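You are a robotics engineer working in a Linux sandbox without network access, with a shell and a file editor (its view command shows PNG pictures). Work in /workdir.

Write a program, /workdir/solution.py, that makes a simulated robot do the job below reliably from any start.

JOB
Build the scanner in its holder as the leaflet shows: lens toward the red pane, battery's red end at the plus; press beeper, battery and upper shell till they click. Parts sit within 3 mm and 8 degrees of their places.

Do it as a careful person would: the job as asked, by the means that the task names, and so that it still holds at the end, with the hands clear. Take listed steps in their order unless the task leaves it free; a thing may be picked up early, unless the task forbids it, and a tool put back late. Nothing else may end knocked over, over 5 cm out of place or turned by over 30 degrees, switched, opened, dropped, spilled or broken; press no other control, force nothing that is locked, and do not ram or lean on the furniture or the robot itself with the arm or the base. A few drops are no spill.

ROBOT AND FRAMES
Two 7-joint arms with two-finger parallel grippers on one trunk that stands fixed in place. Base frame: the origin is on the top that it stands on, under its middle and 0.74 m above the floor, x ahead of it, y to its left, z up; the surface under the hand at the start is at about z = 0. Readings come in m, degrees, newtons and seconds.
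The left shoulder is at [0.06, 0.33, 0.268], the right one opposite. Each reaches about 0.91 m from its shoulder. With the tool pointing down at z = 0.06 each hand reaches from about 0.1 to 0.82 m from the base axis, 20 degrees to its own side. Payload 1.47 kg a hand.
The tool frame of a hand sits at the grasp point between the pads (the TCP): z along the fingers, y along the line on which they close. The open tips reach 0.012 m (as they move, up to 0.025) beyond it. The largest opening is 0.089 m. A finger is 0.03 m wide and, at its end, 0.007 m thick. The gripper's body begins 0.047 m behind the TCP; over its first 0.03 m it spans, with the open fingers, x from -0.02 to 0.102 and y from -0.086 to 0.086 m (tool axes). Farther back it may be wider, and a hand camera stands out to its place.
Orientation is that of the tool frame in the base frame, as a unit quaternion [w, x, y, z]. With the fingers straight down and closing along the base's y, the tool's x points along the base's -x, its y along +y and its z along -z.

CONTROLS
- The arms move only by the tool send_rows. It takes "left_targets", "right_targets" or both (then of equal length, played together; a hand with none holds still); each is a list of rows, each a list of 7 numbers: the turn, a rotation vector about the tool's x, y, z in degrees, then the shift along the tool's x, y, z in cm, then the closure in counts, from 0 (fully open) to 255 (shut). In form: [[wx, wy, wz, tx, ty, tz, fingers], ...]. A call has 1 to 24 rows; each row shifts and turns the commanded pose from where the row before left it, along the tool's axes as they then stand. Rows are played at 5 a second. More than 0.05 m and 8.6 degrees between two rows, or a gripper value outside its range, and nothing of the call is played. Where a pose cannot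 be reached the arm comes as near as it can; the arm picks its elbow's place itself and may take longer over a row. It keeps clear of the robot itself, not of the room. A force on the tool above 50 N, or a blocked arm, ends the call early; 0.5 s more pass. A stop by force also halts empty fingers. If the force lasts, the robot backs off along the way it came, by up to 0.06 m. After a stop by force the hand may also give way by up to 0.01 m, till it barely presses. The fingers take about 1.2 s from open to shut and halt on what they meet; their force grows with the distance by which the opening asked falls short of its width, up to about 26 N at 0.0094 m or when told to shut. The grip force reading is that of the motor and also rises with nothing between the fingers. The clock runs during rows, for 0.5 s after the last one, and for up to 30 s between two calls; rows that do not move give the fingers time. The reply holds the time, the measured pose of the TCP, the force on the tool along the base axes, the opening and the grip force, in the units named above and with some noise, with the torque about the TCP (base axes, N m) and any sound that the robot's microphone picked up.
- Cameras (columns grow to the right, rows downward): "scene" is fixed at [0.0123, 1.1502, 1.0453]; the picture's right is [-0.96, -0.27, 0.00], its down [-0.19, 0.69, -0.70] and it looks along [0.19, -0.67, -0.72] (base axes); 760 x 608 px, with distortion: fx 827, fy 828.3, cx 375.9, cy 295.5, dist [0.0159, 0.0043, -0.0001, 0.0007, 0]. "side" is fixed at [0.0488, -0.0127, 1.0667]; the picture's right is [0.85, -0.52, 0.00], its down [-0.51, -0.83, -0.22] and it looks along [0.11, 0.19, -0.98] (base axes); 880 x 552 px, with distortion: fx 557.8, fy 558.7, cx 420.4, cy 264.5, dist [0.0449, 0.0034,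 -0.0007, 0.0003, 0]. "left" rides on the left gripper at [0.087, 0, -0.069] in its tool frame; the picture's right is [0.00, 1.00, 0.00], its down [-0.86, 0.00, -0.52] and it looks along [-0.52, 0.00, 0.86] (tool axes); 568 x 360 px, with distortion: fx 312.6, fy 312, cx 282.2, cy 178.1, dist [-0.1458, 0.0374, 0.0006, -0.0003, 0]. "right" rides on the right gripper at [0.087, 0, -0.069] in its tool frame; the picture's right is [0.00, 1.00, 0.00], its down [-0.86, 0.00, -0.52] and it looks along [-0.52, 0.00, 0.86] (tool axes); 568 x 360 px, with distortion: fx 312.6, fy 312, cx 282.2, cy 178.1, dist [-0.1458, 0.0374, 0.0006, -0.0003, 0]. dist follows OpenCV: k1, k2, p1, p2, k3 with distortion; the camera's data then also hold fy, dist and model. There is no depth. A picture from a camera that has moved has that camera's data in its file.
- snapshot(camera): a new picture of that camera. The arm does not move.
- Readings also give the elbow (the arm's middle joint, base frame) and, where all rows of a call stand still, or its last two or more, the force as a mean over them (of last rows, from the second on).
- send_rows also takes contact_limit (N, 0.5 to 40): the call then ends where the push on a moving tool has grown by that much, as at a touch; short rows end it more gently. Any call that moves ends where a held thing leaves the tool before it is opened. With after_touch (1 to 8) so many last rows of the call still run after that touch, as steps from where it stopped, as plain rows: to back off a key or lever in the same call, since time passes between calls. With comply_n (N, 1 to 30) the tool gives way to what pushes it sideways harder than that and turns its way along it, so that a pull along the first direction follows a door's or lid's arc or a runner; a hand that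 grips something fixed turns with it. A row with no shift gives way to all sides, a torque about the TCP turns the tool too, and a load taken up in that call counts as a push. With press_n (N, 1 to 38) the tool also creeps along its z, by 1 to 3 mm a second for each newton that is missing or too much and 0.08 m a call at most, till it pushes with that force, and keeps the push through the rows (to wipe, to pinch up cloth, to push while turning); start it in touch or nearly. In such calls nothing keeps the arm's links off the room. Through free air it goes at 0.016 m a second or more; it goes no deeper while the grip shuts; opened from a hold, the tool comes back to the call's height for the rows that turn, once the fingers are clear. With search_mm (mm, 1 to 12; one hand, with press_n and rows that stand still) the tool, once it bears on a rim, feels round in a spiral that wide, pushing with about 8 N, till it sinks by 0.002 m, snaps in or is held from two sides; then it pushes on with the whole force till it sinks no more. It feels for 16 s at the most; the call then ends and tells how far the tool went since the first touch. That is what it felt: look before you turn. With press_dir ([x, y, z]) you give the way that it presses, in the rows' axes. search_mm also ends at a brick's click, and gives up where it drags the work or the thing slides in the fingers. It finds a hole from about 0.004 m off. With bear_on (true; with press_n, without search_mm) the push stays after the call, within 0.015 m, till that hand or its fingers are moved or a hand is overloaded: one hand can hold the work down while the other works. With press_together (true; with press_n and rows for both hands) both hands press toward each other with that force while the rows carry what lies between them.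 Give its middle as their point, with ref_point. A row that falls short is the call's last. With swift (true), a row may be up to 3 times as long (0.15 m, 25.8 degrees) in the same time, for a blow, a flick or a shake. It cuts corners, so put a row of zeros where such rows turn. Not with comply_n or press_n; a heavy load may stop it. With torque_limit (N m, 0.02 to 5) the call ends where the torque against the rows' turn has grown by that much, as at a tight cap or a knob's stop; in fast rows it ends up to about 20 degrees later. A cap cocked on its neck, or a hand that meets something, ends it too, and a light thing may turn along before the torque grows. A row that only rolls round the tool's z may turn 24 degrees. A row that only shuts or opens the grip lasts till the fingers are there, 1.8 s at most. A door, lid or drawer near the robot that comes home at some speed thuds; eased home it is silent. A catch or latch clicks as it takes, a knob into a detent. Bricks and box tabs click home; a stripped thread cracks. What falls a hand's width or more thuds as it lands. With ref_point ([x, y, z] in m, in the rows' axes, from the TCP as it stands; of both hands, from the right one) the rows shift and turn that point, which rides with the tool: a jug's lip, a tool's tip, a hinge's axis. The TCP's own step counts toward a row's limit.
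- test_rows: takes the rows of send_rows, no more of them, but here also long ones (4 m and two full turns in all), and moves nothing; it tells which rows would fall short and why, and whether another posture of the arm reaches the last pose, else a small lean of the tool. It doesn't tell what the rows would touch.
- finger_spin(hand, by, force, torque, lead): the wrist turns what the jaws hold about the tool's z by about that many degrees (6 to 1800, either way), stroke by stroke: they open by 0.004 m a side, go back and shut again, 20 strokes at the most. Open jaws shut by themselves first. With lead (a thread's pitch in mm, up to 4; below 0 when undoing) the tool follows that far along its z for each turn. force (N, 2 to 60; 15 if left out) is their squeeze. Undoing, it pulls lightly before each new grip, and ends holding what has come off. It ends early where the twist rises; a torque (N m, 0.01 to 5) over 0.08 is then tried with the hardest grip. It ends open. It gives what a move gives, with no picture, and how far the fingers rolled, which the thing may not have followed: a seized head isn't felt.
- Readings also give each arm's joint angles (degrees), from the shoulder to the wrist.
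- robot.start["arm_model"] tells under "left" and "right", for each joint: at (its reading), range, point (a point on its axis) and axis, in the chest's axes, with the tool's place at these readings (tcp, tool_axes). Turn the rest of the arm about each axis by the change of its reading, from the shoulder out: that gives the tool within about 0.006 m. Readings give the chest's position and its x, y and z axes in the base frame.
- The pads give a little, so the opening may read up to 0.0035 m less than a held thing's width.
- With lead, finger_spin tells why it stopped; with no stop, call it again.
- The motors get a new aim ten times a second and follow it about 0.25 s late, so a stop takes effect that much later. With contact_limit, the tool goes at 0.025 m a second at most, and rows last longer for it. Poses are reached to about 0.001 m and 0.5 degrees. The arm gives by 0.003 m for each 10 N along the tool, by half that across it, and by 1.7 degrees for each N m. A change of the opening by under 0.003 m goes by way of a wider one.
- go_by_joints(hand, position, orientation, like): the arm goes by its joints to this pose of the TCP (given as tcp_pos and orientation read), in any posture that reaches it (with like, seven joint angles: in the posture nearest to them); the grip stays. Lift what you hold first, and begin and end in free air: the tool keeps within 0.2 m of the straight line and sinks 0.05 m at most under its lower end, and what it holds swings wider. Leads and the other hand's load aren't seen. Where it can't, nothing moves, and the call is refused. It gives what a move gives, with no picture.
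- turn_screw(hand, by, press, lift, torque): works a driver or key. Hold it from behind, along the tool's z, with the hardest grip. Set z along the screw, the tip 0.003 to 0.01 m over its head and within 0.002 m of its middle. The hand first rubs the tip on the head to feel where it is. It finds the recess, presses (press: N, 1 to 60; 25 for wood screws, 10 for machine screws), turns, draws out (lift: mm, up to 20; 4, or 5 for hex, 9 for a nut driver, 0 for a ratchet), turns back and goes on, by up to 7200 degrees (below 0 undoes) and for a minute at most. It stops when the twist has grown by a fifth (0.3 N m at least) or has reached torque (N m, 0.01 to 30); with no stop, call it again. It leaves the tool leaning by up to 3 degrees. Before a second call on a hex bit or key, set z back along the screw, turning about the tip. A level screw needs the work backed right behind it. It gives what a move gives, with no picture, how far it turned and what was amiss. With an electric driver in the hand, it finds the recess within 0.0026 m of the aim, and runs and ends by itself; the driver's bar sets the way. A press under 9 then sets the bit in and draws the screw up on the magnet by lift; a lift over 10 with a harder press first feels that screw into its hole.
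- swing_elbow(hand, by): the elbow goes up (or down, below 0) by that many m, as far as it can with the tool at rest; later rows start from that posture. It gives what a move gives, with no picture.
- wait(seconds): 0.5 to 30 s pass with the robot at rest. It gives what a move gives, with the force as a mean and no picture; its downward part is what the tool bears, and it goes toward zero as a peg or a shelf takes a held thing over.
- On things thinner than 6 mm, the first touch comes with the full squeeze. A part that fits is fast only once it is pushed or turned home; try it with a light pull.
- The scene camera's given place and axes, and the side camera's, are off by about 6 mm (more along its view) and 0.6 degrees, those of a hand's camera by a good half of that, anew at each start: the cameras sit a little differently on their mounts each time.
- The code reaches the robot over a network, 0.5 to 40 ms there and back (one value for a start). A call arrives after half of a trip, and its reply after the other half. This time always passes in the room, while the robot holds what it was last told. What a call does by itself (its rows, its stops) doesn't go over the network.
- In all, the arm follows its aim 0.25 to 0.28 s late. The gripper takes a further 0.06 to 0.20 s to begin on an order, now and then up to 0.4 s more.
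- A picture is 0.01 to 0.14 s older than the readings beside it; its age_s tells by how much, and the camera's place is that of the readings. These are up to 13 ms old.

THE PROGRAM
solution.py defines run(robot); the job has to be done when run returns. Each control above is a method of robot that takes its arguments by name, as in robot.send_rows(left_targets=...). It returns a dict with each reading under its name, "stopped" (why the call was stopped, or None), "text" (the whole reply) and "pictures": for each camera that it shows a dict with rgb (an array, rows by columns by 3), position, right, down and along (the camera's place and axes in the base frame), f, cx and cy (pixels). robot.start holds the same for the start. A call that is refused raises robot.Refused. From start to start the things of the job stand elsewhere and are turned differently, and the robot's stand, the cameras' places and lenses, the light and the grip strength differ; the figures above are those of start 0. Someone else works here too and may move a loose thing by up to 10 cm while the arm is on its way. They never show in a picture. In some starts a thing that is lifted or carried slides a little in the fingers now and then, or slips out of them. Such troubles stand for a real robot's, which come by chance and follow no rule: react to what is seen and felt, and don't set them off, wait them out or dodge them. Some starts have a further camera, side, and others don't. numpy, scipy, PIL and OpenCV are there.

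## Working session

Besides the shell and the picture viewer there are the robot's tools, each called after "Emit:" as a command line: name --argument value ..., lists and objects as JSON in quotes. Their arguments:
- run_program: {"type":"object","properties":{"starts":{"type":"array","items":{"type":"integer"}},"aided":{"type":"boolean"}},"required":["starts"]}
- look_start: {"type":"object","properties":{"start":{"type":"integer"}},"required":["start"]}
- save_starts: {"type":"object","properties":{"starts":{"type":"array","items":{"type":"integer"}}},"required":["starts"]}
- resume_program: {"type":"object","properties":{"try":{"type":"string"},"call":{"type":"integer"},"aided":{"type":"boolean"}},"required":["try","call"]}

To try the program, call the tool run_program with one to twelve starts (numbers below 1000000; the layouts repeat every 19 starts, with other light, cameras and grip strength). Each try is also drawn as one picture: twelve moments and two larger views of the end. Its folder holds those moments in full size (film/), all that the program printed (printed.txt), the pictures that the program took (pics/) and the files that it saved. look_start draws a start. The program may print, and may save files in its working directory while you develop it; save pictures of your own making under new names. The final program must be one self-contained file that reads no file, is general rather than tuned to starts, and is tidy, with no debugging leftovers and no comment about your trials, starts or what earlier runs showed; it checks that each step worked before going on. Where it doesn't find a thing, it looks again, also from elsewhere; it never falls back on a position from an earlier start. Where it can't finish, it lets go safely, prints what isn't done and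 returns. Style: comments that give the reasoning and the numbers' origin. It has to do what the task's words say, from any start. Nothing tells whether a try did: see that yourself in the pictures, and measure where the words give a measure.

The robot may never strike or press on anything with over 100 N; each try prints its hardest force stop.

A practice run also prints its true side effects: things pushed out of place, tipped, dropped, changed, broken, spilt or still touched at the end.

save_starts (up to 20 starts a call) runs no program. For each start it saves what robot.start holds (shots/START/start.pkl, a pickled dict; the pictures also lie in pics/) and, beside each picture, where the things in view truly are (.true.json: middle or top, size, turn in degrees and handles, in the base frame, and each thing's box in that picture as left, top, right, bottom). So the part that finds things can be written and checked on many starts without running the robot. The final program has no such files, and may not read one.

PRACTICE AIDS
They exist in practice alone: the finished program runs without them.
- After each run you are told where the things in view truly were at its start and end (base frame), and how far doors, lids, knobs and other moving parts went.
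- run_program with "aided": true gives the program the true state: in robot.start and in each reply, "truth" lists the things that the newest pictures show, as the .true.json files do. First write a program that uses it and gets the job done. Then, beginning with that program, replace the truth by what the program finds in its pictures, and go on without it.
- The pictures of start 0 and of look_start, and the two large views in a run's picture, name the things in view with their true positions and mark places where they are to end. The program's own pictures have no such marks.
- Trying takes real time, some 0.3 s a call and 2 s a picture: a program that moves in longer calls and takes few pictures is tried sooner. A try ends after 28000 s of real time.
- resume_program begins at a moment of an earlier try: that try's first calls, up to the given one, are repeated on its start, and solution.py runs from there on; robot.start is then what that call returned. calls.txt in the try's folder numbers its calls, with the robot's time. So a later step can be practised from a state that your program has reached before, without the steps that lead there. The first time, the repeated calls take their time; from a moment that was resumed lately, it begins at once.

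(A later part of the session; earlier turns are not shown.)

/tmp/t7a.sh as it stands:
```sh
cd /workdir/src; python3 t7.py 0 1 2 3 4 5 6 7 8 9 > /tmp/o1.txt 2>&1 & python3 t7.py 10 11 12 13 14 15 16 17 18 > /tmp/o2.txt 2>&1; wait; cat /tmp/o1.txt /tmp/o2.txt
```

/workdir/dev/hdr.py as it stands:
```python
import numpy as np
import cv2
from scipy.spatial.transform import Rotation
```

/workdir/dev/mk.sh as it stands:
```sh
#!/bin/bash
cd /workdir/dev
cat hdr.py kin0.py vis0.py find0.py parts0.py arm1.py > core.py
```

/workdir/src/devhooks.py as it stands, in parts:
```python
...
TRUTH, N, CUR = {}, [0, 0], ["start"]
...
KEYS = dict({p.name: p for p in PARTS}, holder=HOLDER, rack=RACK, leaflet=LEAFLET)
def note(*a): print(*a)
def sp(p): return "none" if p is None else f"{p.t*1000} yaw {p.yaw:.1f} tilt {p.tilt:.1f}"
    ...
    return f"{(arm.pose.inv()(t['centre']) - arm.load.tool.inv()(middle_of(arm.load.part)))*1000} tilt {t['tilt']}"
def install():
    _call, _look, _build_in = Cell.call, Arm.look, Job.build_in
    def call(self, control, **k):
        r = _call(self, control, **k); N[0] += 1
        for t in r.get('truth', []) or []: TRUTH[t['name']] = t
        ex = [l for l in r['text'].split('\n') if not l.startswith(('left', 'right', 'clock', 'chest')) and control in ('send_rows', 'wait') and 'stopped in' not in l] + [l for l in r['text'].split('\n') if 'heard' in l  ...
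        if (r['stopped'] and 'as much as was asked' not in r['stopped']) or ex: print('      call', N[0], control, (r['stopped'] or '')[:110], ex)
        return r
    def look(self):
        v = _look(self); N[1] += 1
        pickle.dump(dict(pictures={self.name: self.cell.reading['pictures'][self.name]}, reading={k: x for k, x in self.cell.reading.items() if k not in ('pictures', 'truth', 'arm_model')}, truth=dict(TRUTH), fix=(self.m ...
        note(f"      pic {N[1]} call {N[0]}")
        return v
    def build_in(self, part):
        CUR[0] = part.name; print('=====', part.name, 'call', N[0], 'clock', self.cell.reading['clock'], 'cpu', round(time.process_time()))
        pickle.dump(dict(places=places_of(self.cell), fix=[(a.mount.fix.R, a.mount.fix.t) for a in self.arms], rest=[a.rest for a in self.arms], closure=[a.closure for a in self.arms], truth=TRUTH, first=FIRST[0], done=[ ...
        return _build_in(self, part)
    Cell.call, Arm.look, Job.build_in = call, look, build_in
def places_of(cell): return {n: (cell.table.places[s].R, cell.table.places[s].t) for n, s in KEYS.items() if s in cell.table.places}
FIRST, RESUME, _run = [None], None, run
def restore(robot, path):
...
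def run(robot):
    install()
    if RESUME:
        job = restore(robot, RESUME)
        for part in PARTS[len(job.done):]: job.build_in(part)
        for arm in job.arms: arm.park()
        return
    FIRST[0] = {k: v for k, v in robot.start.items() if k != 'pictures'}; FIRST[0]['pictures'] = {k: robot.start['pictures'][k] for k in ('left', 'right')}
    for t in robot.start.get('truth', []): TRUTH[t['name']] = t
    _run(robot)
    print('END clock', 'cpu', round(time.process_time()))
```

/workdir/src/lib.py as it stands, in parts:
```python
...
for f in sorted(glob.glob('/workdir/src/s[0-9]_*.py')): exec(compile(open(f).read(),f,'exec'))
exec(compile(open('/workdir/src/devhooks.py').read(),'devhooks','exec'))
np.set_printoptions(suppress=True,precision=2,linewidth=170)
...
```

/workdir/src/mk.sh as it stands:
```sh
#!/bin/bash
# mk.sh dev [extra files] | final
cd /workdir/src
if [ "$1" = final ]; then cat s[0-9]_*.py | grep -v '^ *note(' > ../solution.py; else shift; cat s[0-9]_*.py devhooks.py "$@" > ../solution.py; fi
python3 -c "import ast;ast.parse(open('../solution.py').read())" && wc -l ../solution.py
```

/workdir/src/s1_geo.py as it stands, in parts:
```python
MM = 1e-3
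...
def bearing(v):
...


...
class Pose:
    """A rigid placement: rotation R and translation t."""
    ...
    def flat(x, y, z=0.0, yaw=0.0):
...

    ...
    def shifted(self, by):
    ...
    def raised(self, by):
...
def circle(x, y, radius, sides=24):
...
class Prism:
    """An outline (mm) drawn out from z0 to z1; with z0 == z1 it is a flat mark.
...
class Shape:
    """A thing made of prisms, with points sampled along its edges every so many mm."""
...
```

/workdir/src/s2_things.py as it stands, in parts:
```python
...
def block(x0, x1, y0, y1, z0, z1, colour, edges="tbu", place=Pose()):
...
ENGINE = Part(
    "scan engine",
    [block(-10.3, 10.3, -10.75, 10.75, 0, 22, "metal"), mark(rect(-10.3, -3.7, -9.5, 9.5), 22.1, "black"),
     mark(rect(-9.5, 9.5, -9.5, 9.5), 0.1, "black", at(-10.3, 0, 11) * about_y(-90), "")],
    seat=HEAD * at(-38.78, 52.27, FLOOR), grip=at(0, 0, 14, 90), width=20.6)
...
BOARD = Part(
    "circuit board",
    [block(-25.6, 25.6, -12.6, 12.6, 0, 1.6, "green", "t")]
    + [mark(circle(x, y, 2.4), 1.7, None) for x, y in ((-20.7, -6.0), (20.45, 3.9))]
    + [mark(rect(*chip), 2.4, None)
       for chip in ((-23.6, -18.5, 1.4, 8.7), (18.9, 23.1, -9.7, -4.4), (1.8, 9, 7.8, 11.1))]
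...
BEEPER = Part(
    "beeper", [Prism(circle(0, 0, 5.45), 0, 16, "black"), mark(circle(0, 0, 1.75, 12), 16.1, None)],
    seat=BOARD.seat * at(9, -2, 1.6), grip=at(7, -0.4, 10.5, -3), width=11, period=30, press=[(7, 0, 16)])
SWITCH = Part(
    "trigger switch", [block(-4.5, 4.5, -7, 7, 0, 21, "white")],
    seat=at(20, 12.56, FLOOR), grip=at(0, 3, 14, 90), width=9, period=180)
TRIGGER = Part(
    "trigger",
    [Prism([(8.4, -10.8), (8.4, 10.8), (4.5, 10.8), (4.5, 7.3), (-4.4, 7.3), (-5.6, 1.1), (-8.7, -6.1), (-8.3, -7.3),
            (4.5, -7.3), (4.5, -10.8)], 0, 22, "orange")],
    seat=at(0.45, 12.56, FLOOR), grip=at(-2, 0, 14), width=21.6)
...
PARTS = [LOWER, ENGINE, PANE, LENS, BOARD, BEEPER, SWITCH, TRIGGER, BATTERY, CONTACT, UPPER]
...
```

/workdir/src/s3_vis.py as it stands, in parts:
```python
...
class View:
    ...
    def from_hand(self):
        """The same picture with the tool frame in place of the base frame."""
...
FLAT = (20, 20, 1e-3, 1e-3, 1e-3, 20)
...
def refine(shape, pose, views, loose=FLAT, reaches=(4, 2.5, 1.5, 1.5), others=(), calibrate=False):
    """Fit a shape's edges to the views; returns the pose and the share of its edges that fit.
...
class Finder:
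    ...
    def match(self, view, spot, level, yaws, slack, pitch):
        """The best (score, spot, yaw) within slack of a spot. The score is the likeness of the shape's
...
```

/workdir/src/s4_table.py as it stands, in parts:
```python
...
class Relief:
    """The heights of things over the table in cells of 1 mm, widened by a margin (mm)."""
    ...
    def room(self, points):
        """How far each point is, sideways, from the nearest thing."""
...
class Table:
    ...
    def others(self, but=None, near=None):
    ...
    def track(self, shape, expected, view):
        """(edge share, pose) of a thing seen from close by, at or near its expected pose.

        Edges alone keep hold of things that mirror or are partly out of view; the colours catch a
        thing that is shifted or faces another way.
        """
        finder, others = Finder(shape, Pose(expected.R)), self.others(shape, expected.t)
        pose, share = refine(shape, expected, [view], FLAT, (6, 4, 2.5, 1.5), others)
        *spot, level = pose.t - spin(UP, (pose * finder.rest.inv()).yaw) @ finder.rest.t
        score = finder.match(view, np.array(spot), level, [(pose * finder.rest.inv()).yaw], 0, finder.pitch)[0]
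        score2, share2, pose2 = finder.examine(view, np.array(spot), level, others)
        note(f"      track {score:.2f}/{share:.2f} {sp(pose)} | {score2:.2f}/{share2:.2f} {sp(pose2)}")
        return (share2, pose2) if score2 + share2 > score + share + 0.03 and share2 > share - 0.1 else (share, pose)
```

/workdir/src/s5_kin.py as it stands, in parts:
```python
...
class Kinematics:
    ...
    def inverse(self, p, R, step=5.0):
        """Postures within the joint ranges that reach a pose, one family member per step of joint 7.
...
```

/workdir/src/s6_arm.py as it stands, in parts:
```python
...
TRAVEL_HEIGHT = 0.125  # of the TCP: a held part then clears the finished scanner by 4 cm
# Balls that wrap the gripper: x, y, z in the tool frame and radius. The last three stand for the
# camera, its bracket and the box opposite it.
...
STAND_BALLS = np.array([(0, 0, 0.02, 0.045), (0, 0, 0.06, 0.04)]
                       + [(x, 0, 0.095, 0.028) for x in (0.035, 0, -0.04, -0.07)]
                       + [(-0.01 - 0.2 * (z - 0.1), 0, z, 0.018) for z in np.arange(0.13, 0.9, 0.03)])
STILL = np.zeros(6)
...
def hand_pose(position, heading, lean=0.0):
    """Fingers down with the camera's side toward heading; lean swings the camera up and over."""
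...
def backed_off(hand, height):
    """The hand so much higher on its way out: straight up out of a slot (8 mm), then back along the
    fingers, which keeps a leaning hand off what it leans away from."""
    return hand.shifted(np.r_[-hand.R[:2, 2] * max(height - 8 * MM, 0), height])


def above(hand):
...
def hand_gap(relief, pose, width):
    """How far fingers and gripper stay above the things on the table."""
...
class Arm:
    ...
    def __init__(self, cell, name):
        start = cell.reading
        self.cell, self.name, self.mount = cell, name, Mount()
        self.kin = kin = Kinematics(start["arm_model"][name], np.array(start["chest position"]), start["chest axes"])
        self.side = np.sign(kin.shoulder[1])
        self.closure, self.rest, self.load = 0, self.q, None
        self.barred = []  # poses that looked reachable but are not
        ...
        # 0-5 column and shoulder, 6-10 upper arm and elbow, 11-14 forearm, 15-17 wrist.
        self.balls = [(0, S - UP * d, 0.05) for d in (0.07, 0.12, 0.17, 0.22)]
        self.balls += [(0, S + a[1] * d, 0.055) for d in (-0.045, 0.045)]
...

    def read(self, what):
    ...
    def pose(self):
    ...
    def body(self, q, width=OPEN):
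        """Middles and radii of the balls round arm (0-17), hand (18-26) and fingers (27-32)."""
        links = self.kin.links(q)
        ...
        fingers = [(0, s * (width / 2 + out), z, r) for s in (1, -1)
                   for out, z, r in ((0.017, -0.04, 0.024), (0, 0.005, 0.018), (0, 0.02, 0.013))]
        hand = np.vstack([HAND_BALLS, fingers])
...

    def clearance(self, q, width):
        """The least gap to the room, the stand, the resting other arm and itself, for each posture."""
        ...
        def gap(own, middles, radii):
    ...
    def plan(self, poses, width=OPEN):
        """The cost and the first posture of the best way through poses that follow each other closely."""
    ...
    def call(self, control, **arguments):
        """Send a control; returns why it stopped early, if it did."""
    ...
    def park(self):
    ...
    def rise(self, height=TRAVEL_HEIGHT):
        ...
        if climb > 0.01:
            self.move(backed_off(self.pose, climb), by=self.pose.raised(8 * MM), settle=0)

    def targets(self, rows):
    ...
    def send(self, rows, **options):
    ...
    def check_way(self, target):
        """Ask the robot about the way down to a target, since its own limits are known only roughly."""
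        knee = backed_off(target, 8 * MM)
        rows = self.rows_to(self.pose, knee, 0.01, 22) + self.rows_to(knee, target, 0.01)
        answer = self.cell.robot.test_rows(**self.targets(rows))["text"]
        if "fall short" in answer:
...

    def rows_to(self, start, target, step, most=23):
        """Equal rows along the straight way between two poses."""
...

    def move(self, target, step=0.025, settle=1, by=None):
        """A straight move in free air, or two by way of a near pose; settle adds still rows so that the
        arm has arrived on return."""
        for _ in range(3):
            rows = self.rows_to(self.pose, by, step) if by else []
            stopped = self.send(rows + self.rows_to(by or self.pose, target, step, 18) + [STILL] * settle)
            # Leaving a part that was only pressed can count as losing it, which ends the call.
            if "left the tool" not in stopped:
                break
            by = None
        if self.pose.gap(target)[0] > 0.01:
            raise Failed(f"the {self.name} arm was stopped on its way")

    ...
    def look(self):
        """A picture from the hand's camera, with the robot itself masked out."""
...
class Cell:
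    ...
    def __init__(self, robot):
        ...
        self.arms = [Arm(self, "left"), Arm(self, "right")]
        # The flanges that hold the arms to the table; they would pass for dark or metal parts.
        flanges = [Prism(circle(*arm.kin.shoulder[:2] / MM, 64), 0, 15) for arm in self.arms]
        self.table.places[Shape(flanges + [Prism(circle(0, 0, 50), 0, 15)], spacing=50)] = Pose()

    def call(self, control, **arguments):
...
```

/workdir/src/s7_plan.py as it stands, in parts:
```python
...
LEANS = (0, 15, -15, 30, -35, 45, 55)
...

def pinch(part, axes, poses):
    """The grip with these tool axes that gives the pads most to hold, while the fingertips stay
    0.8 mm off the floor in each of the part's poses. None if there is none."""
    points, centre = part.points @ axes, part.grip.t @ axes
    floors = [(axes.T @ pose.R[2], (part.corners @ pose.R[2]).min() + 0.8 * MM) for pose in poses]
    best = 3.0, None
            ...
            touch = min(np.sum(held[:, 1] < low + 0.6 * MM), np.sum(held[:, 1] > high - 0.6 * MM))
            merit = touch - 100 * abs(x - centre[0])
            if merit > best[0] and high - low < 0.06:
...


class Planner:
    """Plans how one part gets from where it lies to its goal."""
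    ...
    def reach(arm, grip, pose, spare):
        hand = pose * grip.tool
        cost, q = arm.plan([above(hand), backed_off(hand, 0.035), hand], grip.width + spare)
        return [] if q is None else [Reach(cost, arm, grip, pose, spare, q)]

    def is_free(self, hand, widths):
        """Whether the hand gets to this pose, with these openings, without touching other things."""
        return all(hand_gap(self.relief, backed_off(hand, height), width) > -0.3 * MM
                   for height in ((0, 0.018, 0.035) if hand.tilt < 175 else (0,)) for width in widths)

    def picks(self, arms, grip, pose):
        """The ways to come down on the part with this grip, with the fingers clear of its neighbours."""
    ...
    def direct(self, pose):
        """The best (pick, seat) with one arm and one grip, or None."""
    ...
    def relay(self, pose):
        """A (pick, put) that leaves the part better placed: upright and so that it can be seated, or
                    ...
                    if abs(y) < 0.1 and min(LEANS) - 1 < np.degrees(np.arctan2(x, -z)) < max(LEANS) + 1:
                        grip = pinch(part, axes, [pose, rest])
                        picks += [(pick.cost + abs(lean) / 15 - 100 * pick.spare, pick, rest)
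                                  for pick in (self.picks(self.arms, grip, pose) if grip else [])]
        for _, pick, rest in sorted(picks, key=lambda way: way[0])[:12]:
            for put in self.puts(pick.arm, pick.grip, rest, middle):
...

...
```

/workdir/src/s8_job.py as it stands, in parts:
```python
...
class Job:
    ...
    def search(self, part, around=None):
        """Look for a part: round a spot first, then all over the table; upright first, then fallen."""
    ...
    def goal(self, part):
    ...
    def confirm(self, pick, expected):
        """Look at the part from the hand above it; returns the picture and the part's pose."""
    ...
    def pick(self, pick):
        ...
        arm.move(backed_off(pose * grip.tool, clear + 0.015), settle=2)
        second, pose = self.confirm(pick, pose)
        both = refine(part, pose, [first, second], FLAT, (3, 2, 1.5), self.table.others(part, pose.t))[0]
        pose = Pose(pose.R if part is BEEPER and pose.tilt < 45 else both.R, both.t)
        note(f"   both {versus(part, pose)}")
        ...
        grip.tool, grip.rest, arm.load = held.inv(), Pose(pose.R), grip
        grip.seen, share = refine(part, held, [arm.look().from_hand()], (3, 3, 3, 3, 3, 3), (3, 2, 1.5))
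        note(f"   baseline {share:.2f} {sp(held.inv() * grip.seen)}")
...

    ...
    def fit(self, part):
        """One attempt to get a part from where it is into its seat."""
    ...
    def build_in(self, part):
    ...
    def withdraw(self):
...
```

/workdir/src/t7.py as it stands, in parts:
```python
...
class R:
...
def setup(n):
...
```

```bash
cd /workdir/src; cat > ed.py <<'EOF'
def sub(f,a,b,n=1):
    f='/workdir/src/'+f
    s=open(f).read(); assert s.count(a)>=1,(f,a); assert n!=1 or s.count(a)==1,(f,a,s.count(a)); open(f,'w').write(s.replace(a,b))
EOF
python3 - <<'EOF'
from ed import sub
sub('s6_arm.py','for d in (0.07, 0.12, 0.17, 0.22)]','for d in (0.06, 0.11, 0.16, 0.207)]')
sub('s6_arm.py','((0.017, -0.04, 0.024), (0, 0.005, 0.018), (0, 0.02, 0.013))','((0.017, -0.04, 0.024), (0, -0.005, 0.018), (0, 0.017, 0.018))')
sub('s6_arm.py','''        # The flanges that hold the arms to the table; they would pass for dark or metal parts.
        flanges = [Prism(circle(*arm.kin.shoulder[:2] / MM, 64), 0, 15) for arm in self.arms]
        self.table.places[Shape(flanges + [Prism(circle(0, 0, 50), 0, 15)], spacing=50)] = Pose()
''','''        # The flanges that hold stand and arms to the table, and the plugs behind the arms.
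        fixed = [Prism(circle(0, 0, 50), 0, 15)]
        for x, y, _ in (arm.kin.shoulder / MM for arm in self.arms):
            fixed += [Prism(circle(x, y, 64), 0, 15), block(x - 115, x, y - 30, y + 30, 0, 65, None)]
        self.table.places[Shape(fixed, spacing=50)] = Pose()
''')
sub('s7_plan.py','''        cost, q = arm.plan([above(hand), backed_off(hand, 0.035), hand], grip.width + spare)''','''        cost, q = arm.plan([above(hand)] + [backed_off(hand, h) for h in (0.035, 0.008, 0)], grip.width + spare)''')
sub('s7_plan.py','''def pinch(part, axes, poses):
    """The grip with these tool axes that gives the pads most to hold, while the fingertips stay
    0.8 mm off the floor in each of the part's poses. None if there is none."""
    points, centre = part.points @ axes, part.grip.t @ axes
''','''def pinch(part, axes, poses, aside):
    """The grip with these tool axes that gives the pads most to hold, while the fingertips stay
    0.8 mm off the floor in each of the part's poses; aside sets it off across the pads. None if
    there is none."""
    points, centre = part.points @ axes, part.grip.t @ axes + (aside, 0, 0)
''')
sub('s7_plan.py','merit = touch - 100 * abs(x - centre[0])','merit = touch - (2000 if aside else 100) * abs(x - centre[0])')
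sub('s7_plan.py','''                        grip = pinch(part, axes, [pose, rest])
                        picks += [(pick.cost + abs(lean) / 15 - 100 * pick.spare, pick, rest)
                                  for pick in (self.picks(self.arms, grip, pose) if grip else [])]
''','''                        for aside in (0, 9 * MM, -9 * MM):
                            grip = pinch(part, axes, [pose, rest], aside)
                            picks += [(pick.cost + abs(lean) / 15 + 100 * (abs(aside) - pick.spare), pick, rest)
                                      for pick in (self.picks(self.arms, grip, pose) if grip else [])]
''')
# vision
sub('s4_table.py','''        return (share2, pose2) if score2 + share2 > score + share + 0.03 and share2 > share - 0.1 else (share, pose)''','''        # Colours cannot place a thing to a few mm, so they only count between poses that differ by more.
        differs = np.greater(pose.gap(pose2), (8 * MM, 30)).any()
        better = share2 + differs * (score2 - score) > share + 0.03 and share2 > share - 0.1
        return (share2, pose2) if better else (share, pose)''')
sub('s8_job.py','''        second, pose = self.confirm(pick, pose)
        both = refine(part, pose, [first, second], FLAT, (3, 2, 1.5), self.table.others(part, pose.t))[0]
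''','''        second, nearer = self.confirm(pick, pose)
        fits = [refine(part, guess, [first, second], FLAT, (3, 2, 1.5), self.table.others(part, pose.t))
                for guess in [nearer] + [pose] * (pose.gap(nearer)[0] < 5 * MM)]
        both = max(fits, key=lambda fit: fit[1])[0]
''')
sub('s8_job.py','''[arm.look().from_hand()], (3, 3, 3, 3, 3, 3), (3, 2, 1.5))''','''[arm.look().from_hand()], (1e-3, 3, 3, 0.2, 0.2, 0.5), (3, 2, 1.5))''')
sub('devhooks.py','def note(*a): print(*a)','''LOG = [None]
def note(*a):
    if LOG[0]: print(*a, file=LOG[0], flush=True)
    else: print(*a)''')
sub('devhooks.py',"print('      call', N[0]","note('      call', N[0]")
sub('devhooks.py',"print('=====', part.name","note('=====', part.name")
sub('devhooks.py','''def install():
''','''def install():
    LOG[0] = open('log.txt', 'w'); _print = __import__('builtins').print
    def both(*a, **k):
        if 'file' not in k: _print(*a, file=LOG[0], flush=True)
        _print(*a, **k)
    globals()['print'] = both
''')
sub('devhooks.py','''        for part in PARTS[len(job.done):]: job.build_in(part)
        for arm in job.arms: arm.park()
        return
''','''        for part in PARTS[len(job.done):STOP]: job.build_in(part)
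        return job.withdraw()
''')
sub('devhooks.py','FIRST, RESUME, _run = [None], None, run','FIRST, RESUME, STOP, _run = [None], None, None, run')
EOF
bash /tmp/t7a.sh
```

```text
0 6s low l2.1/1.5*
1 12s low r0.6/0.7 | sca RELAY[12] r0.2 lean 35 w21 to 0.26,-0.06 | tri l0.0/1.9* | upp l0.6/1.0
2 15s low r0.0/1.5* | sca RELAY[10] l0.4 lean 30 w22 to 0.32,-0.06 | bat l0.0/2.5*
3 8s cir r1.6/1.7* | bee l0.2/1.5* | tri l0.2/1.5* | upp r0.5/1.6*
4 8s bee l0.1/1.5*
5 10s cir RELAY[12] r0.1 lean 35 w15 to 0.29,-0.12 | tri r2.1/2.4* | bat l0.0/2.3*
6 11s low l0.3/1.1 | con r0.0/1.5* | upp l1.1/0.4
7 25s cir l1.4/0.6 | bee RELAY[12] r0.3 lean 35 w11 to 0.29,-0.06
8 27s bee RELAY[12] r0.2 lean 35 w11 to 0.26,-0.06
9 6s red l0.2/1.5* | bee l0.0/1.5* | bat r1.3/1.8*
10 10s low r0.0/2.2* | cir RELAY[12] r1.8 lean 35 w14 to 0.17,-0.09
11 12s low r0.2/1.9* | sca RELAY[12] r0.4 lean 35 w22 to 0.23,0.15 | tri l0.6/1.5* | upp l0.9/0.4
12 11s cir r1.4/0.0 | bee l0.0/1.5* | tri FAIL[12]
13 9s low r0.2/1.6* | sca l0.9/0.5 | upp RELAY[12] l0.3 lean 35 w36 to 0.26,0.27
14 27s bee RELAY[12] l0.4 lean 15 w11 to 0.29,-0.09 | tri l0.4/1.6*
15 17s tri RELAY[12] r0.2 lean 35 w14 to 0.17,-0.15
16 8s low l0.2/1.3 | tri l1.3/0.1 | con r0.0/1.5*
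17 14s low r0.3/1.5* | cir l0.1/1.5* | tri RELAY[12] l0.2 lean 15 w17 to 0.29,-0.06 | upp l0.7/0.8
18 13s tri RELAY[12] r0.5 lean 15 w17 to 0.35,0.39 | upp RELAY[12] l0.0 lean 15 w36 to 0.26,0.48
```

```bash
cd /workdir/src; cat > t9.py <<'EOF'
from t7 import *
n=int(sys.argv[1]);part=KEYS[sys.argv[2]]
job=setup(n)
for p in PARTS[:PARTS.index(part)]: job.places[p]=job.goal(p)
pl=Planner(job.cell,part,job.goal(part));pose=job.places[part];print(sp(pose))
for arm in job.arms:
    for heading in bearing(pose.R[:,0])+np.arange(0,360,90):
        for lean in LEANS:
            for aside in (0,.009,-.009):
                axes=pose.R.T@hand_pose((0,0,0),heading,lean).R
                g=pinch(part,axes,[pose,Pose()],aside)
                if g is None: continue
                hand=pose*g.tool;rooms=[]
                for h in (above(hand),backed_off(hand,.035),backed_off(hand,.008),hand):
                    q=arm.kin.inverse(h.t,h.R);q=q[(abs(q[:,2])<120)&(q[:,5]>10)]
                    rooms.append(round(arm.clearance(q,g.width+.016).max()*1000) if len(q) else -999)
                if min(rooms)>-8: print(arm.name,round(heading),lean,aside,f'w {g.width*1000:.0f} room {rooms} gap {hand_gap(pl.relief,hand,g.width+.016)*1000:.1f} {hand_gap(pl.relief,hand,g.width)*1000:.1f} free {pl.is_free(hand,[g.width+.016])} cost {[round(r.cost,1) for r in pl.reach(arm,g,pose,.016)]}')
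EOF
python3 t9.py 12 trigger
```

```text
[  25. -238.    0.] yaw -158.0 tilt 0.0
right -158 45 -0.009 w 15 room [33, 8, 0, 0] gap 1.0 0.9 free True cost []
right -68 30 -0.009 w 17 room [2, 15, 0, 1] gap 1.2 0.9 free True cost []
```

```bash
cd /workdir/src; cat > t10.py <<'EOF'
from t7 import *
job=setup(12);part=TRIGGER;pose=job.places[part];arm=job.arms[1]
def parts(self,q,width):
    c, r = self.body(q, width)
    other, other_radii = self.other.body(self.other.rest)
    def gap(own, middles, radii): return np.linalg.norm(c[:, own, None] - middles, axis=-1) - r[own, None] - radii
    moving, wrist, hand = slice(6, None), slice(15, None), slice(18, None)
    spared = np.r_[np.zeros(24), np.full(3, 0.018), np.full(6, 0.008)]
    G=dict(other=(6,gap(moving, other, other_radii + 0.038) + spared[moving, None]),stand=(6,gap(moving, STAND_BALLS[:, :3], STAND_BALLS[:, 3])),own=(15,gap(wrist, c[:, None, :8], r[:8] + 0.024) + spared[wrist, None]),fore=(18,gap(hand, c[:, None, 11:13], r[11:13])),tab=(18,(c[:, 18:27, 2] - r[18:27] - 0.004)[...,None]))
    k=self.clearance(q,width).argmax()
    return q[k].round(),{n:(round(g[k].min()*1000),int(np.unravel_index(g[k].argmin(),g[k].shape)[0])+o,int(np.unravel_index(g[k].argmin(),g[k].shape)[1])) for n,(o,g) in G.items() if g[k].min()<.02}
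for arm in job.arms:
  for heading,lean in ((112,-15),(112,-35),(112,0),(-68,30),(-68,15),(-68,45),(22,-15),(22,-35),(-158,30)):
    for aside in (0,.009,-.009):
        axes=pose.R.T@hand_pose((0,0,0),heading,lean).R;g=pinch(part,axes,[pose,Pose()],aside);hand=pose*g.tool
        h=backed_off(hand,.008);q=arm.kin.inverse(h.t,h.R);q=q[(abs(q[:,2])<120)&(q[:,5]>10)]
        if len(q) and arm.clearance(q,g.width+.016).max()>-.012: print(arm.name,heading,lean,aside,(h.t*1000).round(),*parts(arm,q,g.width+.016))
EOF
python3 t10.py
```

```text
left 112 -15 0.009 [  20. -226.   37.] [-21. -59. 112. 115.  72.  45. 165.] {'other': (-8, 26, 1), 'stand': (-7, 13, 13)}
left 112 -35 0 [  22. -230.   38.] [-140.  -46. -120.  123. -107.   45.  -75.] {'other': (7, 32, 3)}
left 112 -35 0.009 [  17. -217.   38.] [-145.  -49. -114.  126. -110.   51.  -75.] {'other': (20, 32, 3)}
left 112 -35 -0.009 [  22. -230.   39.] [-148.  -59. -108.  125. -113.   59.  -80.] {'other': (6, 32, 3)}
left -68 45 0 [  19. -223.   38.] [ 109.   26.  -13.  123. -119.   18.  145.] {'other': (11, 29, 3), 'stand': (-2, 17, 9)}
left -68 45 0.009 [  20. -226.   42.] [ 112.   27.  -17.  122. -118.   16.  145.] {'other': (7, 29, 3), 'stand': (0, 17, 9)}
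left -68 45 -0.009 [  18. -219.   38.] [ 108.   26.  -12.  124. -119.   19.  145.] {'other': (15, 29, 3), 'stand': (-5, 17, 9)}
right 112 -35 0 [  22. -230.   38.] [-138.  105.  -87.  162.   65.  123.  -65.] {}
right 112 -35 0.009 [  17. -217.   38.] [-10.  25. 114. 167. -25.  64.  20.] {}
right 112 -35 -0.009 [  22. -230.   39.] [-138.  105.  -87.  162.   65.  122.  -65.] {}
right -68 30 -0.009 [  18. -219.   38.] [-137.  110.  -89.  164.   68.  125.  115.] {'own': (0, 24, 1)}
right -68 45 0 [  19. -223.   38.] [   8.    6.  102.  161.   -6.   65. -175.] {'stand': (-2, 17, 9)}
right -68 45 0.009 [  20. -226.   42.] [  -5.    6.  115.  162.   -6.   66. -175.] {'stand': (0, 17, 9)}
right -68 45 -0.009 [  18. -219.   38.] [  15.    6.   95.  161.   -6.   65. -175.] {'stand': (-5, 17, 9)}
right 22 -35 0.009 [  48. -229.   38.] [ 51. -29.   7. 181.  26.  61.  15.] {'own': (-7, 27, 3)}
```

```bash
cd /workdir/src; python3 - <<'EOF'
from ed import sub
sub('s6_arm.py','''    """The hand so much higher on its way out: straight up out of a slot (8 mm), then back along the
    fingers, which keeps a leaning hand off what it leans away from."""
    return hand.shifted(np.r_[-hand.R[:2, 2] * max(height - 8 * MM, 0), height])
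''','''    """The hand so much higher on its way out: straight up out of a slot, then a little back along
    the fingers, which keeps a leaning hand off what it leans away from, then straight up again."""
    return hand.shifted(np.r_[-hand.R[:2, 2] * (np.clip(height, *BENDS) - BENDS[0]), height])
''')
sub('s6_arm.py','''# Balls that wrap the gripper''','''BENDS = (0.008, 0.033)  # the heights at which the way out from a grip bends
# Balls that wrap the gripper''')
sub('s6_arm.py','''            self.move(backed_off(self.pose, climb), by=self.pose.raised(8 * MM), settle=0)
''','''            bends = [backed_off(self.pose, h) for h in BENDS if h < climb]
            self.move(backed_off(self.pose, climb), by=bends, settle=0)
''')
sub('s6_arm.py','''        knee = backed_off(target, 8 * MM)
        rows = self.rows_to(self.pose, knee, 0.01, 22) + self.rows_to(knee, target, 0.01)
''','''        rows = self.rows_through([backed_off(target, h) for h in BENDS[::-1]] + [target], 0.012)
''')
sub('s6_arm.py','''    def move(self, target, step=0.025, settle=1, by=None):
        """A straight move in free air, or two by way of a near pose; settle adds still rows so that the
        arm has arrived on return."""
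        for _ in range(3):
            rows = self.rows_to(self.pose, by, step) if by else []
            stopped = self.send(rows + self.rows_to(by or self.pose, target, step, 18) + [STILL] * settle)
            # Leaving a part that was only pressed can count as losing it, which ends the call.
            if "left the tool" not in stopped:
                break
            by = None
''','''    def rows_through(self, poses, step):
        return [row for a, b in zip([self.pose, *poses], poses) for row in self.rows_to(a, b, step, 18)]

    def move(self, target, step=0.025, settle=1, by=()):
        """A straight move in free air, or one by way of some near poses; settle adds still rows so
        that the arm has arrived on return."""
        for _ in range(3):
            stopped = self.send(self.rows_through([*by, target], step) + [STILL] * settle)
            # Leaving a part that was only pressed can count as losing it, which ends the call.
            if "left the tool" not in stopped:
                break
            by = ()
''')
sub('s7_plan.py','for h in (0.035, 0.008, 0)]','for h in (*BENDS[::-1], 0)]')
sub('s7_plan.py','((0, 0.018, 0.035) if hand.tilt < 175','((0, 0.018, BENDS[1]) if hand.tilt < 175')
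EOF
python3 t7.py 12 10 & python3 t7.py 5 15; wait
cat > t11.py <<'EOF'
from t7 import *
# random placements: how often is there no plan
rng=np.random.default_rng(int(sys.argv[1]));bad=0;tot=0
for k in range(int(sys.argv[2])):
    n=int(rng.integers(19));job=setup(n);part=[ENGINE,BOARD,BEEPER,SWITCH,TRIGGER][k%5]
    for p in PARTS[:PARTS.index(part)]: job.places[p]=job.goal(p)
    rel=Relief(job.table.others(part),1)
    while True:
        x,y=rng.uniform(0.02,.2),rng.uniform(-.42,.42);pose=Pose.flat(x,y,0,rng.uniform(0,360))
        near=min(np.hypot(x-.06,abs(y)-.33),np.hypot(x,y)+.01)
        if rel.room(pose(part.corners)).min()>.004 and near<.13: break
    job.places[part]=pose;pl=Planner(job.cell,part,job.goal(part));w=pl.direct(pose) or pl.relay(pose);tot+=1
    if not w: bad+=1
    print('ok  ' if w else 'FAIL',n,part.name,sp(pose),f'near {near*1000:.0f}',flush=True)
EOF
(timeout 500 python3 t11.py 1 30 > /tmp/o1.txt & timeout 500 python3 t11.py 2 30 > /tmp/o2.txt; wait); cat /tmp/o1.txt /tmp/o2.txt | grep -c ok;  cat /tmp/o1.txt /tmp/o2.txt | grep FAIL
```

```text
12 9s cir r1.4/0.0 | bee l0.1/1.6* | tri RELAY[12] r0.5 lean 35 w17 to 0.17,-0.09
5 9s cir RELAY[12] r0.1 lean 35 w15 to 0.29,-0.12 | tri r2.1/1.8* | bat l0.0/2.3*
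10 9s low r0.1/1.6* | cir RELAY[12] r0.8 lean 35 w14 to 0.17,-0.09
15 12s tri RELAY[12] r0.2 lean 35 w14 to 0.17,-0.15
58
FAIL 10 trigger switch [ 105.26 -267.43    0.  ] yaw -72.4 tilt 0.0 near 77
FAIL 3 trigger switch [63.84 22.13  0.  ] yaw 152.8 tilt 0.0 near 78
```

```bash
cd /workdir/src; ./mk.sh dev; ls /workdir/runs/024_start19 | grep -v "pkl\|\.pk"; cat > /workdir/lg.py <<'EOF'
import sys,glob,re
# compact digest of a run's log: lg.py 025 [025_start31 ...]
for a in sys.argv[1:]:
  for d in sorted(glob.glob(f'/workdir/runs/{a}*')):
    try: L=open(d+'/log.txt').read().split('\n')
    except OSError: continue
    print('##',d.split('/')[-1]);cur='';out=[];n=0
    def flush():
        if out or n>2: print(f'  {cur}: probes {n}',' | '.join(out))
    for l in L:
        l=re.sub(' +',' ',l).strip()
        if l.startswith('====='): flush();cur=l[6:].split(' clock')[0];out=[];n=0
        elif l.startswith('probe'): n+=1
        elif l.startswith('hold'):
            m=re.match(r'hold (\S+) slide (\S+).* true \[(.*)\] tilt (\S+)',l)
            if m:
                t=[float(x) for x in m[3].split()]
                if abs(float(m[2]))>1.5 or float(m[1])<.6 or max(map(abs,t))>2.2 or (float(m[4])>2 and 'battery' not in cur): out.append(l.replace('width','w'))
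            else:
                m=re.match(r'hold (\S+) slide (\S+)',l)
                if abs(float(m[2]))>1.5 or float(m[1])<.6: out.append(l)
        elif l.startswith('both') and '<err' in l:
            t=[float(x) for x in re.search(r'\[(.*)\]',l)[1].split()]
            if max(map(abs,t[:2]))>2: out.append(l)
        elif l.startswith('confirm'):
            if float(l.split()[1])<.55: out.append(l[:70])
        elif l.startswith('stock'):
            m=re.search(r' (\d\.\d\d) ',l)
            e=re.search(r'err \[(.*)\]',l)
            if float(m[1])<.95 or (e and max(abs(float(x)) for x in e[1].split()[:2])>8): out.append(l[:120])
        elif l.startswith('relay'): out.append('relay')
        elif l.startswith('call'):
            if 'heard: snap' not in l and 'left the tool' not in l or 'thud' in l: out.append(l[:150])
            elif 'left the tool' in l: out.append(l.split()[1]+' left')
        elif l.startswith(('Trying','Stopped','Not','search','moved','BARRED','REFUSED','The sc','look','refit','fallen')): out.append(l[:130] if not l.startswith('REFUSED') else 'REFUSED')
    flush()
EOF
```

```text
1752 ../solution.py
calls.txt
film
film.png
pics
printed.txt
solution.py
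```

Emit:
run_program --starts '[29,31,32,33,34,35]' --aided true

```text
start 29: the program ran to its end; ended at 231 s after 156 calls; force stops 0; side effects: none; picture: runs/025_start29/film.png
truly, at the start (base frame, m): lower scanner shell middle [0.251, 0.294, 0.011], turned -95.0 degrees; red scanner pane middle [0.234, -0.173, 0.02], turned -73.0 degrees; green lamp lens middle [0.277, -0.16, 0.02], turned -73.0 degrees; charging contact plate middle [0.32, -0.147, 0.02], turned -73.0 degrees; scan engine middle [0.348, -0.069, 0.011], turned -176.0 degrees; green circuit board middle [0.054, -0.249, 0.009], turned 17.0 degrees; white trigger switch middle [0.403, -0.142, 0.011], turned 96.0 degrees; orange trigger middle [0.233, -0.064, 0.011], turned 44.0 degrees; black beeper middle [0.339, -0.331, 0.008], turned -127.0 degrees; blue battery middle [0.293, -0.211, 0.017], turned -73.0 degrees; upper scanner shell middle [0.283, 0.485, 0.009], turned -111.0 degrees; leaflet middle [0.535, 0.089, 0.133], turned -90.0 degrees; small parts rack middle [0.284, -0.184, 0.008], turned -73.0 degrees
truly, at the end (base frame, m): lower scanner shell middle [0.255, 0.05, 0.023], turned -90.0 degrees; red scanner pane middle [0.32, 0.092, 0.029], turned 164.0 degrees; green lamp lens middle [0.323, 0.031, 0.029], turned -105.0 degrees; charging contact plate middle [0.32, -0.147, 0.02], turned -73.0 degrees; scan engine middle [0.316, 0.074, 0.028], turned -105.0 degrees; green circuit board middle [0.054, -0.249, 0.009], turned 17.0 degrees; white trigger switch middle [0.403, -0.142, 0.011], turned 96.0 degrees; orange trigger middle [0.233, -0.064, 0.011], turned 44.0 degrees; black beeper middle [0.339, -0.331, 0.008], turned -127.0 degrees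; blue battery middle [0.293, -0.211, 0.017], turned -73.0 degrees; upper scanner shell middle [0.283, 0.485, 0.009], turned -111.0 degrees; small parts rack middle [0.284, -0.183, 0.008], turned -73.0 degrees
Trying again: the right arm cannot reach down there.
Trying again: neither arm can take the circuit board where it lies.
Trying again: neither arm can take the circuit board where it lies.
Trying again: neither arm can take the circuit board where it lies.
Trying again: neither arm can take the circuit board where it lies.
Trying again: neither arm can take the circuit board where it lies.
Trying again: neither arm can take the circuit board where it lies.
Trying again: neither arm can take the circuit board where it lies.
Trying again: neither arm can take the circuit board where it lies.
Trying again: neither arm can take the circuit board where it lies.
Trying again: neither arm can take the circuit board where it lies.
Trying again: neither arm can take the circuit board where it lies.
Stopped: too many attempts went wrong.
Not fitted: circuit board, beeper, trigger switch, trigger, battery, contact plate, upper shell.
END clock cpu 39

start 31: the program ran to its end; ended at 451 s after 311 calls; force stops 0; side effects: none; picture: runs/025_start31/film.png
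truly, at the start (base frame, m): lower scanner shell middle [0.33, 0.281, 0.011], turned -81.0 degrees; red scanner pane middle [0.274, -0.075, 0.02], turned -100.0 degrees; green lamp lens middle [0.319, -0.082, 0.02], turned -100.0 degrees; charging contact plate middle [0.363, -0.09, 0.02], turned -100.0 degrees; scan engine middle [0.113, -0.005, 0.011], turned 52.0 degrees; green circuit board middle [0.284, -0.382, 0.009], turned 162.0 degrees; white trigger switch middle [0.147, -0.107, 0.011], turned 51.0 degrees; orange trigger middle [0.025, -0.238, 0.011], turned -158.0 degrees; black beeper middle [0.167, -0.197, 0.008], turned 90.0 degrees; blue battery middle [0.31, -0.135, 0.017], turned -100.0 degrees; upper scanner shell middle [0.346, 0.486, 0.009], turned -107.0 degrees; small parts rack middle [0.314, -0.107, 0.008], turned -100.0 degrees; leaflet middle [0.601, 0.062, 0.133], turned -89.0 degrees
truly, at the end (base frame, m): lower scanner shell middle [0.306, 0.05, 0.023], turned -90.0 degrees; red scanner pane middle [0.372, 0.093, 0.029], turned 165.0 degrees; green lamp lens middle [0.374, 0.032, 0.029], turned -105.0 degrees; charging contact plate middle [0.363, -0.09, 0.02], turned -100.0 degrees; scan engine middle [0.367, 0.075, 0.028], turned -105.0 degrees; green circuit board middle [0.356, 0.034, 0.03], turned -106.0 degrees; white trigger switch middle [0.237, -0.064, 0.005], turned -14.0 degrees; orange trigger middle [0.025, -0.238, 0.011], turned -158.0 degrees; black beeper middle [0.351, 0.026, 0.03], turned -24.0 degrees; blue battery middle [0.31, -0.135, 0.017], turned -100.0 degrees; upper scanner shell middle [0.346, 0.486, 0.009], turned -107.0 degrees
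Trying again: the fingers did not get a proper hold of the beeper.
Trying again: the trigger switch slipped out of the fingers.
Stopped: too many attempts went wrong.
Not fitted: trigger switch, trigger, battery, contact plate, upper shell.
END clock cpu 69

start 32: the program ran to its end; ended at 490 s after 315 calls; force stops 0; side effects: none; picture: runs/025_start32/film.png
truly, at the start (base frame, m): lower scanner shell middle [0.188, 0.181, 0.011], turned 121.0 degrees; red scanner pane middle [0.139, -0.036, 0.02], turned -113.0 degrees; green lamp lens middle [0.181, -0.053, 0.02], turned -113.0 degrees; charging contact plate middle [0.222, -0.071, 0.02], turned -113.0 degrees; scan engine middle [0.249, -0.306, 0.011], turned 176.0 degrees; green circuit board middle [0.365, -0.125, 0.009], turned 166.0 degrees; white trigger switch middle [0.44, -0.025, 0.011], turned -166.0 degrees; orange trigger middle [0.348, -0.181, 0.011], turned -29.0 degrees; black beeper middle [0.321, -0.308, 0.008], turned 19.0 degrees; blue battery middle [0.16, -0.103, 0.017], turned -113.0 degrees; upper scanner shell middle [0.214, 0.401, 0.009], turned -100.0 degrees; leaflet middle [0.571, 0.067, 0.133], turned -88.0 degrees; small parts rack middle [0.171, -0.076, 0.008], turned -113.0 degrees
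truly, at the end (base frame, m): lower scanner shell middle [0.306, 0.05, 0.023], turned -90.0 degrees; red scanner pane middle [0.139, -0.036, 0.02], turned -113.0 degrees; green lamp lens middle [0.181, -0.053, 0.02], turned -113.0 degrees; charging contact plate middle [0.222, -0.071, 0.02], turned -113.0 degrees; scan engine middle [0.319, 0.028, 0.036], turned -120.0 degrees; green circuit board middle [0.365, -0.125, 0.009], turned 166.0 degrees; white trigger switch middle [0.44, -0.025, 0.011], turned -166.0 degrees; orange trigger middle [0.348, -0.181, 0.011], turned -29.0 degrees; black beeper middle [0.321, -0.308, 0.008], turned 19.0 degrees; blue battery middle [0.16, -0.103, 0.017], turned -113.0 degrees; upper scanner shell middle [0.214, 0.401, 0.009], turned -100.0 degrees
Trying again: the scan engine slipped out of the fingers.
Trying again: the scan engine was not found.
Trying again: the scan engine was not found.
Trying again: the scan engine was not found.
Trying again: the scan engine was not found.
Trying again: the scan engine was not found.
Trying again: the scan engine was not found.
Trying again: the scan engine was not found.
Trying again: the scan engine was not found.
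Trying again: the scan engine was not found.
Trying again: the scan engine was not found.
Trying again: the scan engine was not found.
Stopped: too many attempts went wrong.
Not fitted: scan engine, red pane, lamp lens, circuit board, beeper, trigger switch, trigger, battery, contact plate, upper shell.
END clock cpu 84

start 33: the program ran to its end; ended at 527 s after 391 calls; force stops 0; side effects: none; picture: runs/025_start33/film.png
truly, at the start (base frame, m): lower scanner shell middle [0.28, 0.234, 0.011], turned -98.0 degrees; red scanner pane middle [0.34, -0.172, 0.02], turned -69.0 degrees; green lamp lens middle [0.382, -0.156, 0.02], turned -69.0 degrees; charging contact plate middle [0.424, -0.139, 0.02], turned -69.0 degrees; scan engine middle [0.234, -0.079, 0.011], turned -102.0 degrees; green circuit board middle [0.095, -0.087, 0.009], turned 79.0 degrees; white trigger switch middle [0.271, -0.403, 0.011], turned -18.0 degrees; orange trigger middle [0.466, 0.041, 0.011], turned 111.0 degrees; black beeper middle [0.168, -0.251, 0.008], turned -27.0 degrees; blue battery middle [0.402, -0.206, 0.017], turned -69.0 degrees; upper scanner shell middle [0.324, 0.413, 0.009], turned 79.0 degrees; leaflet middle [0.608, 0.075, 0.133], turned -92.0 degrees; small parts rack middle [0.391, -0.179, 0.008], turned -69.0 degrees
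truly, at the end (base frame, m): lower scanner shell middle [0.306, 0.049, 0.023], turned -90.0 degrees; red scanner pane middle [0.372, 0.092, 0.029], turned -15.0 degrees; green lamp lens middle [0.374, 0.031, 0.029], turned -105.0 degrees; charging contact plate middle [0.223, 0.029, 0.029], turned -91.0 degrees; scan engine middle [0.366, 0.073, 0.028], turned -105.0 degrees; green circuit board middle [0.355, 0.032, 0.03], turned -105.0 degrees; white trigger switch middle [0.318, 0.029, 0.028], turned -90.0 degrees; orange trigger middle [0.319, 0.049, 0.028], turned -90.0 degrees; black beeper middle [0.351, 0.024, 0.03], turned 18.0 degrees; blue battery middle [0.269, 0.029, 0.029], turned -90.0 degrees; upper scanner shell middle [0.306, 0.049, 0.038], turned -90.0 degrees; small parts rack middle [0.391, -0.178, 0.008], turned -69.0 degrees
The scanner is built.
END clock cpu 61

start 34: the program ran to its end; ended at 621 s after 417 calls; force stops 0; side effects: none; picture: runs/025_start34/film.png
truly, at the start (base frame, m): lower scanner shell middle [0.28, 0.109, 0.011], turned 81.0 degrees; red scanner pane middle [0.228, -0.204, 0.02], turned -84.0 degrees; green lamp lens middle [0.273, -0.199, 0.02], turned -84.0 degrees; charging contact plate middle [0.318, -0.194, 0.02], turned -84.0 degrees; scan engine middle [0.453, -0.429, 0.011], turned 24.0 degrees; green circuit board middle [0.128, -0.147, 0.009], turned -27.0 degrees; white trigger switch middle [0.19, -0.415, 0.011], turned -37.0 degrees; orange trigger middle [0.335, -0.401, 0.011], turned -158.0 degrees; black beeper middle [0.431, -0.206, 0.008], turned -126.0 degrees; blue battery middle [0.279, -0.252, 0.017], turned -84.0 degrees; upper scanner shell middle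 [0.393, 0.403, 0.009], turned -52.0 degrees; leaflet middle [0.596, -0.052, 0.133], turned -93.0 degrees; small parts rack middle [0.276, -0.224, 0.008], turned -84.0 degrees
truly, at the end (base frame, m): lower scanner shell middle [0.305, -0.05, 0.023], turned -90.0 degrees; red scanner pane middle [0.371, -0.007, 0.029], turned -15.0 degrees; green lamp lens middle [0.373, -0.069, 0.029], turned -105.0 degrees; charging contact plate middle [0.318, -0.194, 0.02], turned -84.0 degrees; scan engine middle [0.366, -0.026, 0.028], turned -105.0 degrees; green circuit board middle [0.354, -0.066, 0.03], turned -105.0 degrees; white trigger switch middle [0.19, -0.415, 0.011], turned -37.0 degrees; orange trigger middle [0.335, -0.401, 0.011], turned -158.0 degrees; black beeper middle [0.413, -0.138, 0.005], turned -163.0 degrees; blue battery middle [0.279, -0.252, 0.017], turned -84.0 degrees; upper scanner shell middle [0.393, 0.403, 0.009], turned -52.0 degrees; small parts rack middle [0.276, -0.224, 0.008], turned -84.0 degrees
Trying again: the scan engine slipped out of the fingers.
Trying again: the scan engine slipped out of the fingers.
Trying again: the beeper slipped out of the fingers.
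Trying again: the fingers did not get a proper hold of the beeper.
Trying again: the fingers did not get a proper hold of the beeper.
Trying again: the fingers did not get a proper hold of the beeper.
Trying again: the fingers did not get a proper hold of the beeper.
Trying again: the fingers did not get a proper hold of the beeper.
Stopped: too many attempts went wrong.
Not fitted: beeper, trigger switch, trigger, battery, contact plate, upper shell.
END clock cpu 81

start 35: the program ran to its end; ended at 923 s after 694 calls; force stops 0; side effects: none; picture: runs/025_start35/film.png
truly, at the start (base frame, m): lower scanner shell middle [0.326, 0.467, 0.011], turned -62.0 degrees; red scanner pane middle [0.154, 0.125, 0.02], turned -87.0 degrees; green lamp lens middle [0.199, 0.128, 0.02], turned -87.0 degrees; charging contact plate middle [0.244, 0.13, 0.02], turned -87.0 degrees; scan engine middle [0.368, 0.002, 0.011], turned -10.0 degrees; green circuit board middle [0.254, -0.045, 0.009], turned 52.0 degrees; white trigger switch middle [0.395, 0.128, 0.011], turned 78.0 degrees; orange trigger middle [0.471, 0.346, 0.011], turned -179.0 degrees; black beeper middle [0.156, -0.151, 0.008], turned 69.0 degrees; blue battery middle [0.202, 0.074, 0.017], turned -87.0 degrees; upper scanner shell middle [0.108, 0.617, 0.009], turned -74.0 degrees; small parts rack middle [0.201, 0.103, 0.008], turned -87.0 degrees; leaflet middle [0.613, 0.234, 0.133], turned -90.0 degrees
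truly, at the end (base frame, m): lower scanner shell middle [0.306, 0.25, 0.023], turned -90.0 degrees; red scanner pane middle [0.371, 0.292, 0.029], turned -15.0 degrees; green lamp lens middle [0.374, 0.232, 0.029], turned -105.0 degrees; charging contact plate middle [0.224, 0.23, 0.029], turned -90.0 degrees; scan engine middle [0.366, 0.274, 0.028], turned -105.0 degrees; green circuit board middle [0.355, 0.233, 0.03], turned -105.0 degrees; white trigger switch middle [0.318, 0.23, 0.028], turned 90.0 degrees; orange trigger middle [0.319, 0.25, 0.028], turned -90.0 degrees; black beeper middle [0.351, 0.225, 0.03], turned -74.0 degrees; blue battery middle [0.269, 0.23, 0.029], turned -90.0 degrees; upper scanner shell middle [0.306, 0.25, 0.038], turned -90.0 degrees
Trying again: the trigger does not go into its seat.
Trying again: the trigger slipped out of the fingers.
Trying again: the upper shell slipped out of the fingers.
Trying again: the upper shell does not go into its seat.
Trying again: the upper shell does not go into its seat.
Trying again: the upper shell slipped out of the fingers.
Trying again: the upper shell does not go into its seat.
The scanner is built.
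END clock cpu 59
```

```bash
cd /workdir; python3 lg.py 025 | sed 's/Trying again: //g; s/ | neither arm can take the circuit board where it lies.//g' | cut -c1-1500
```

```text
## 025_start29Traceback (most recent call last):
  File "/workdir/lg.py", line 21, in <module>
    if abs(float(m[2]))>1.5 or float(m[1])<.6: out.append(l)
                 ~^^^
TypeError: 'NoneType' object is not subscriptable
```

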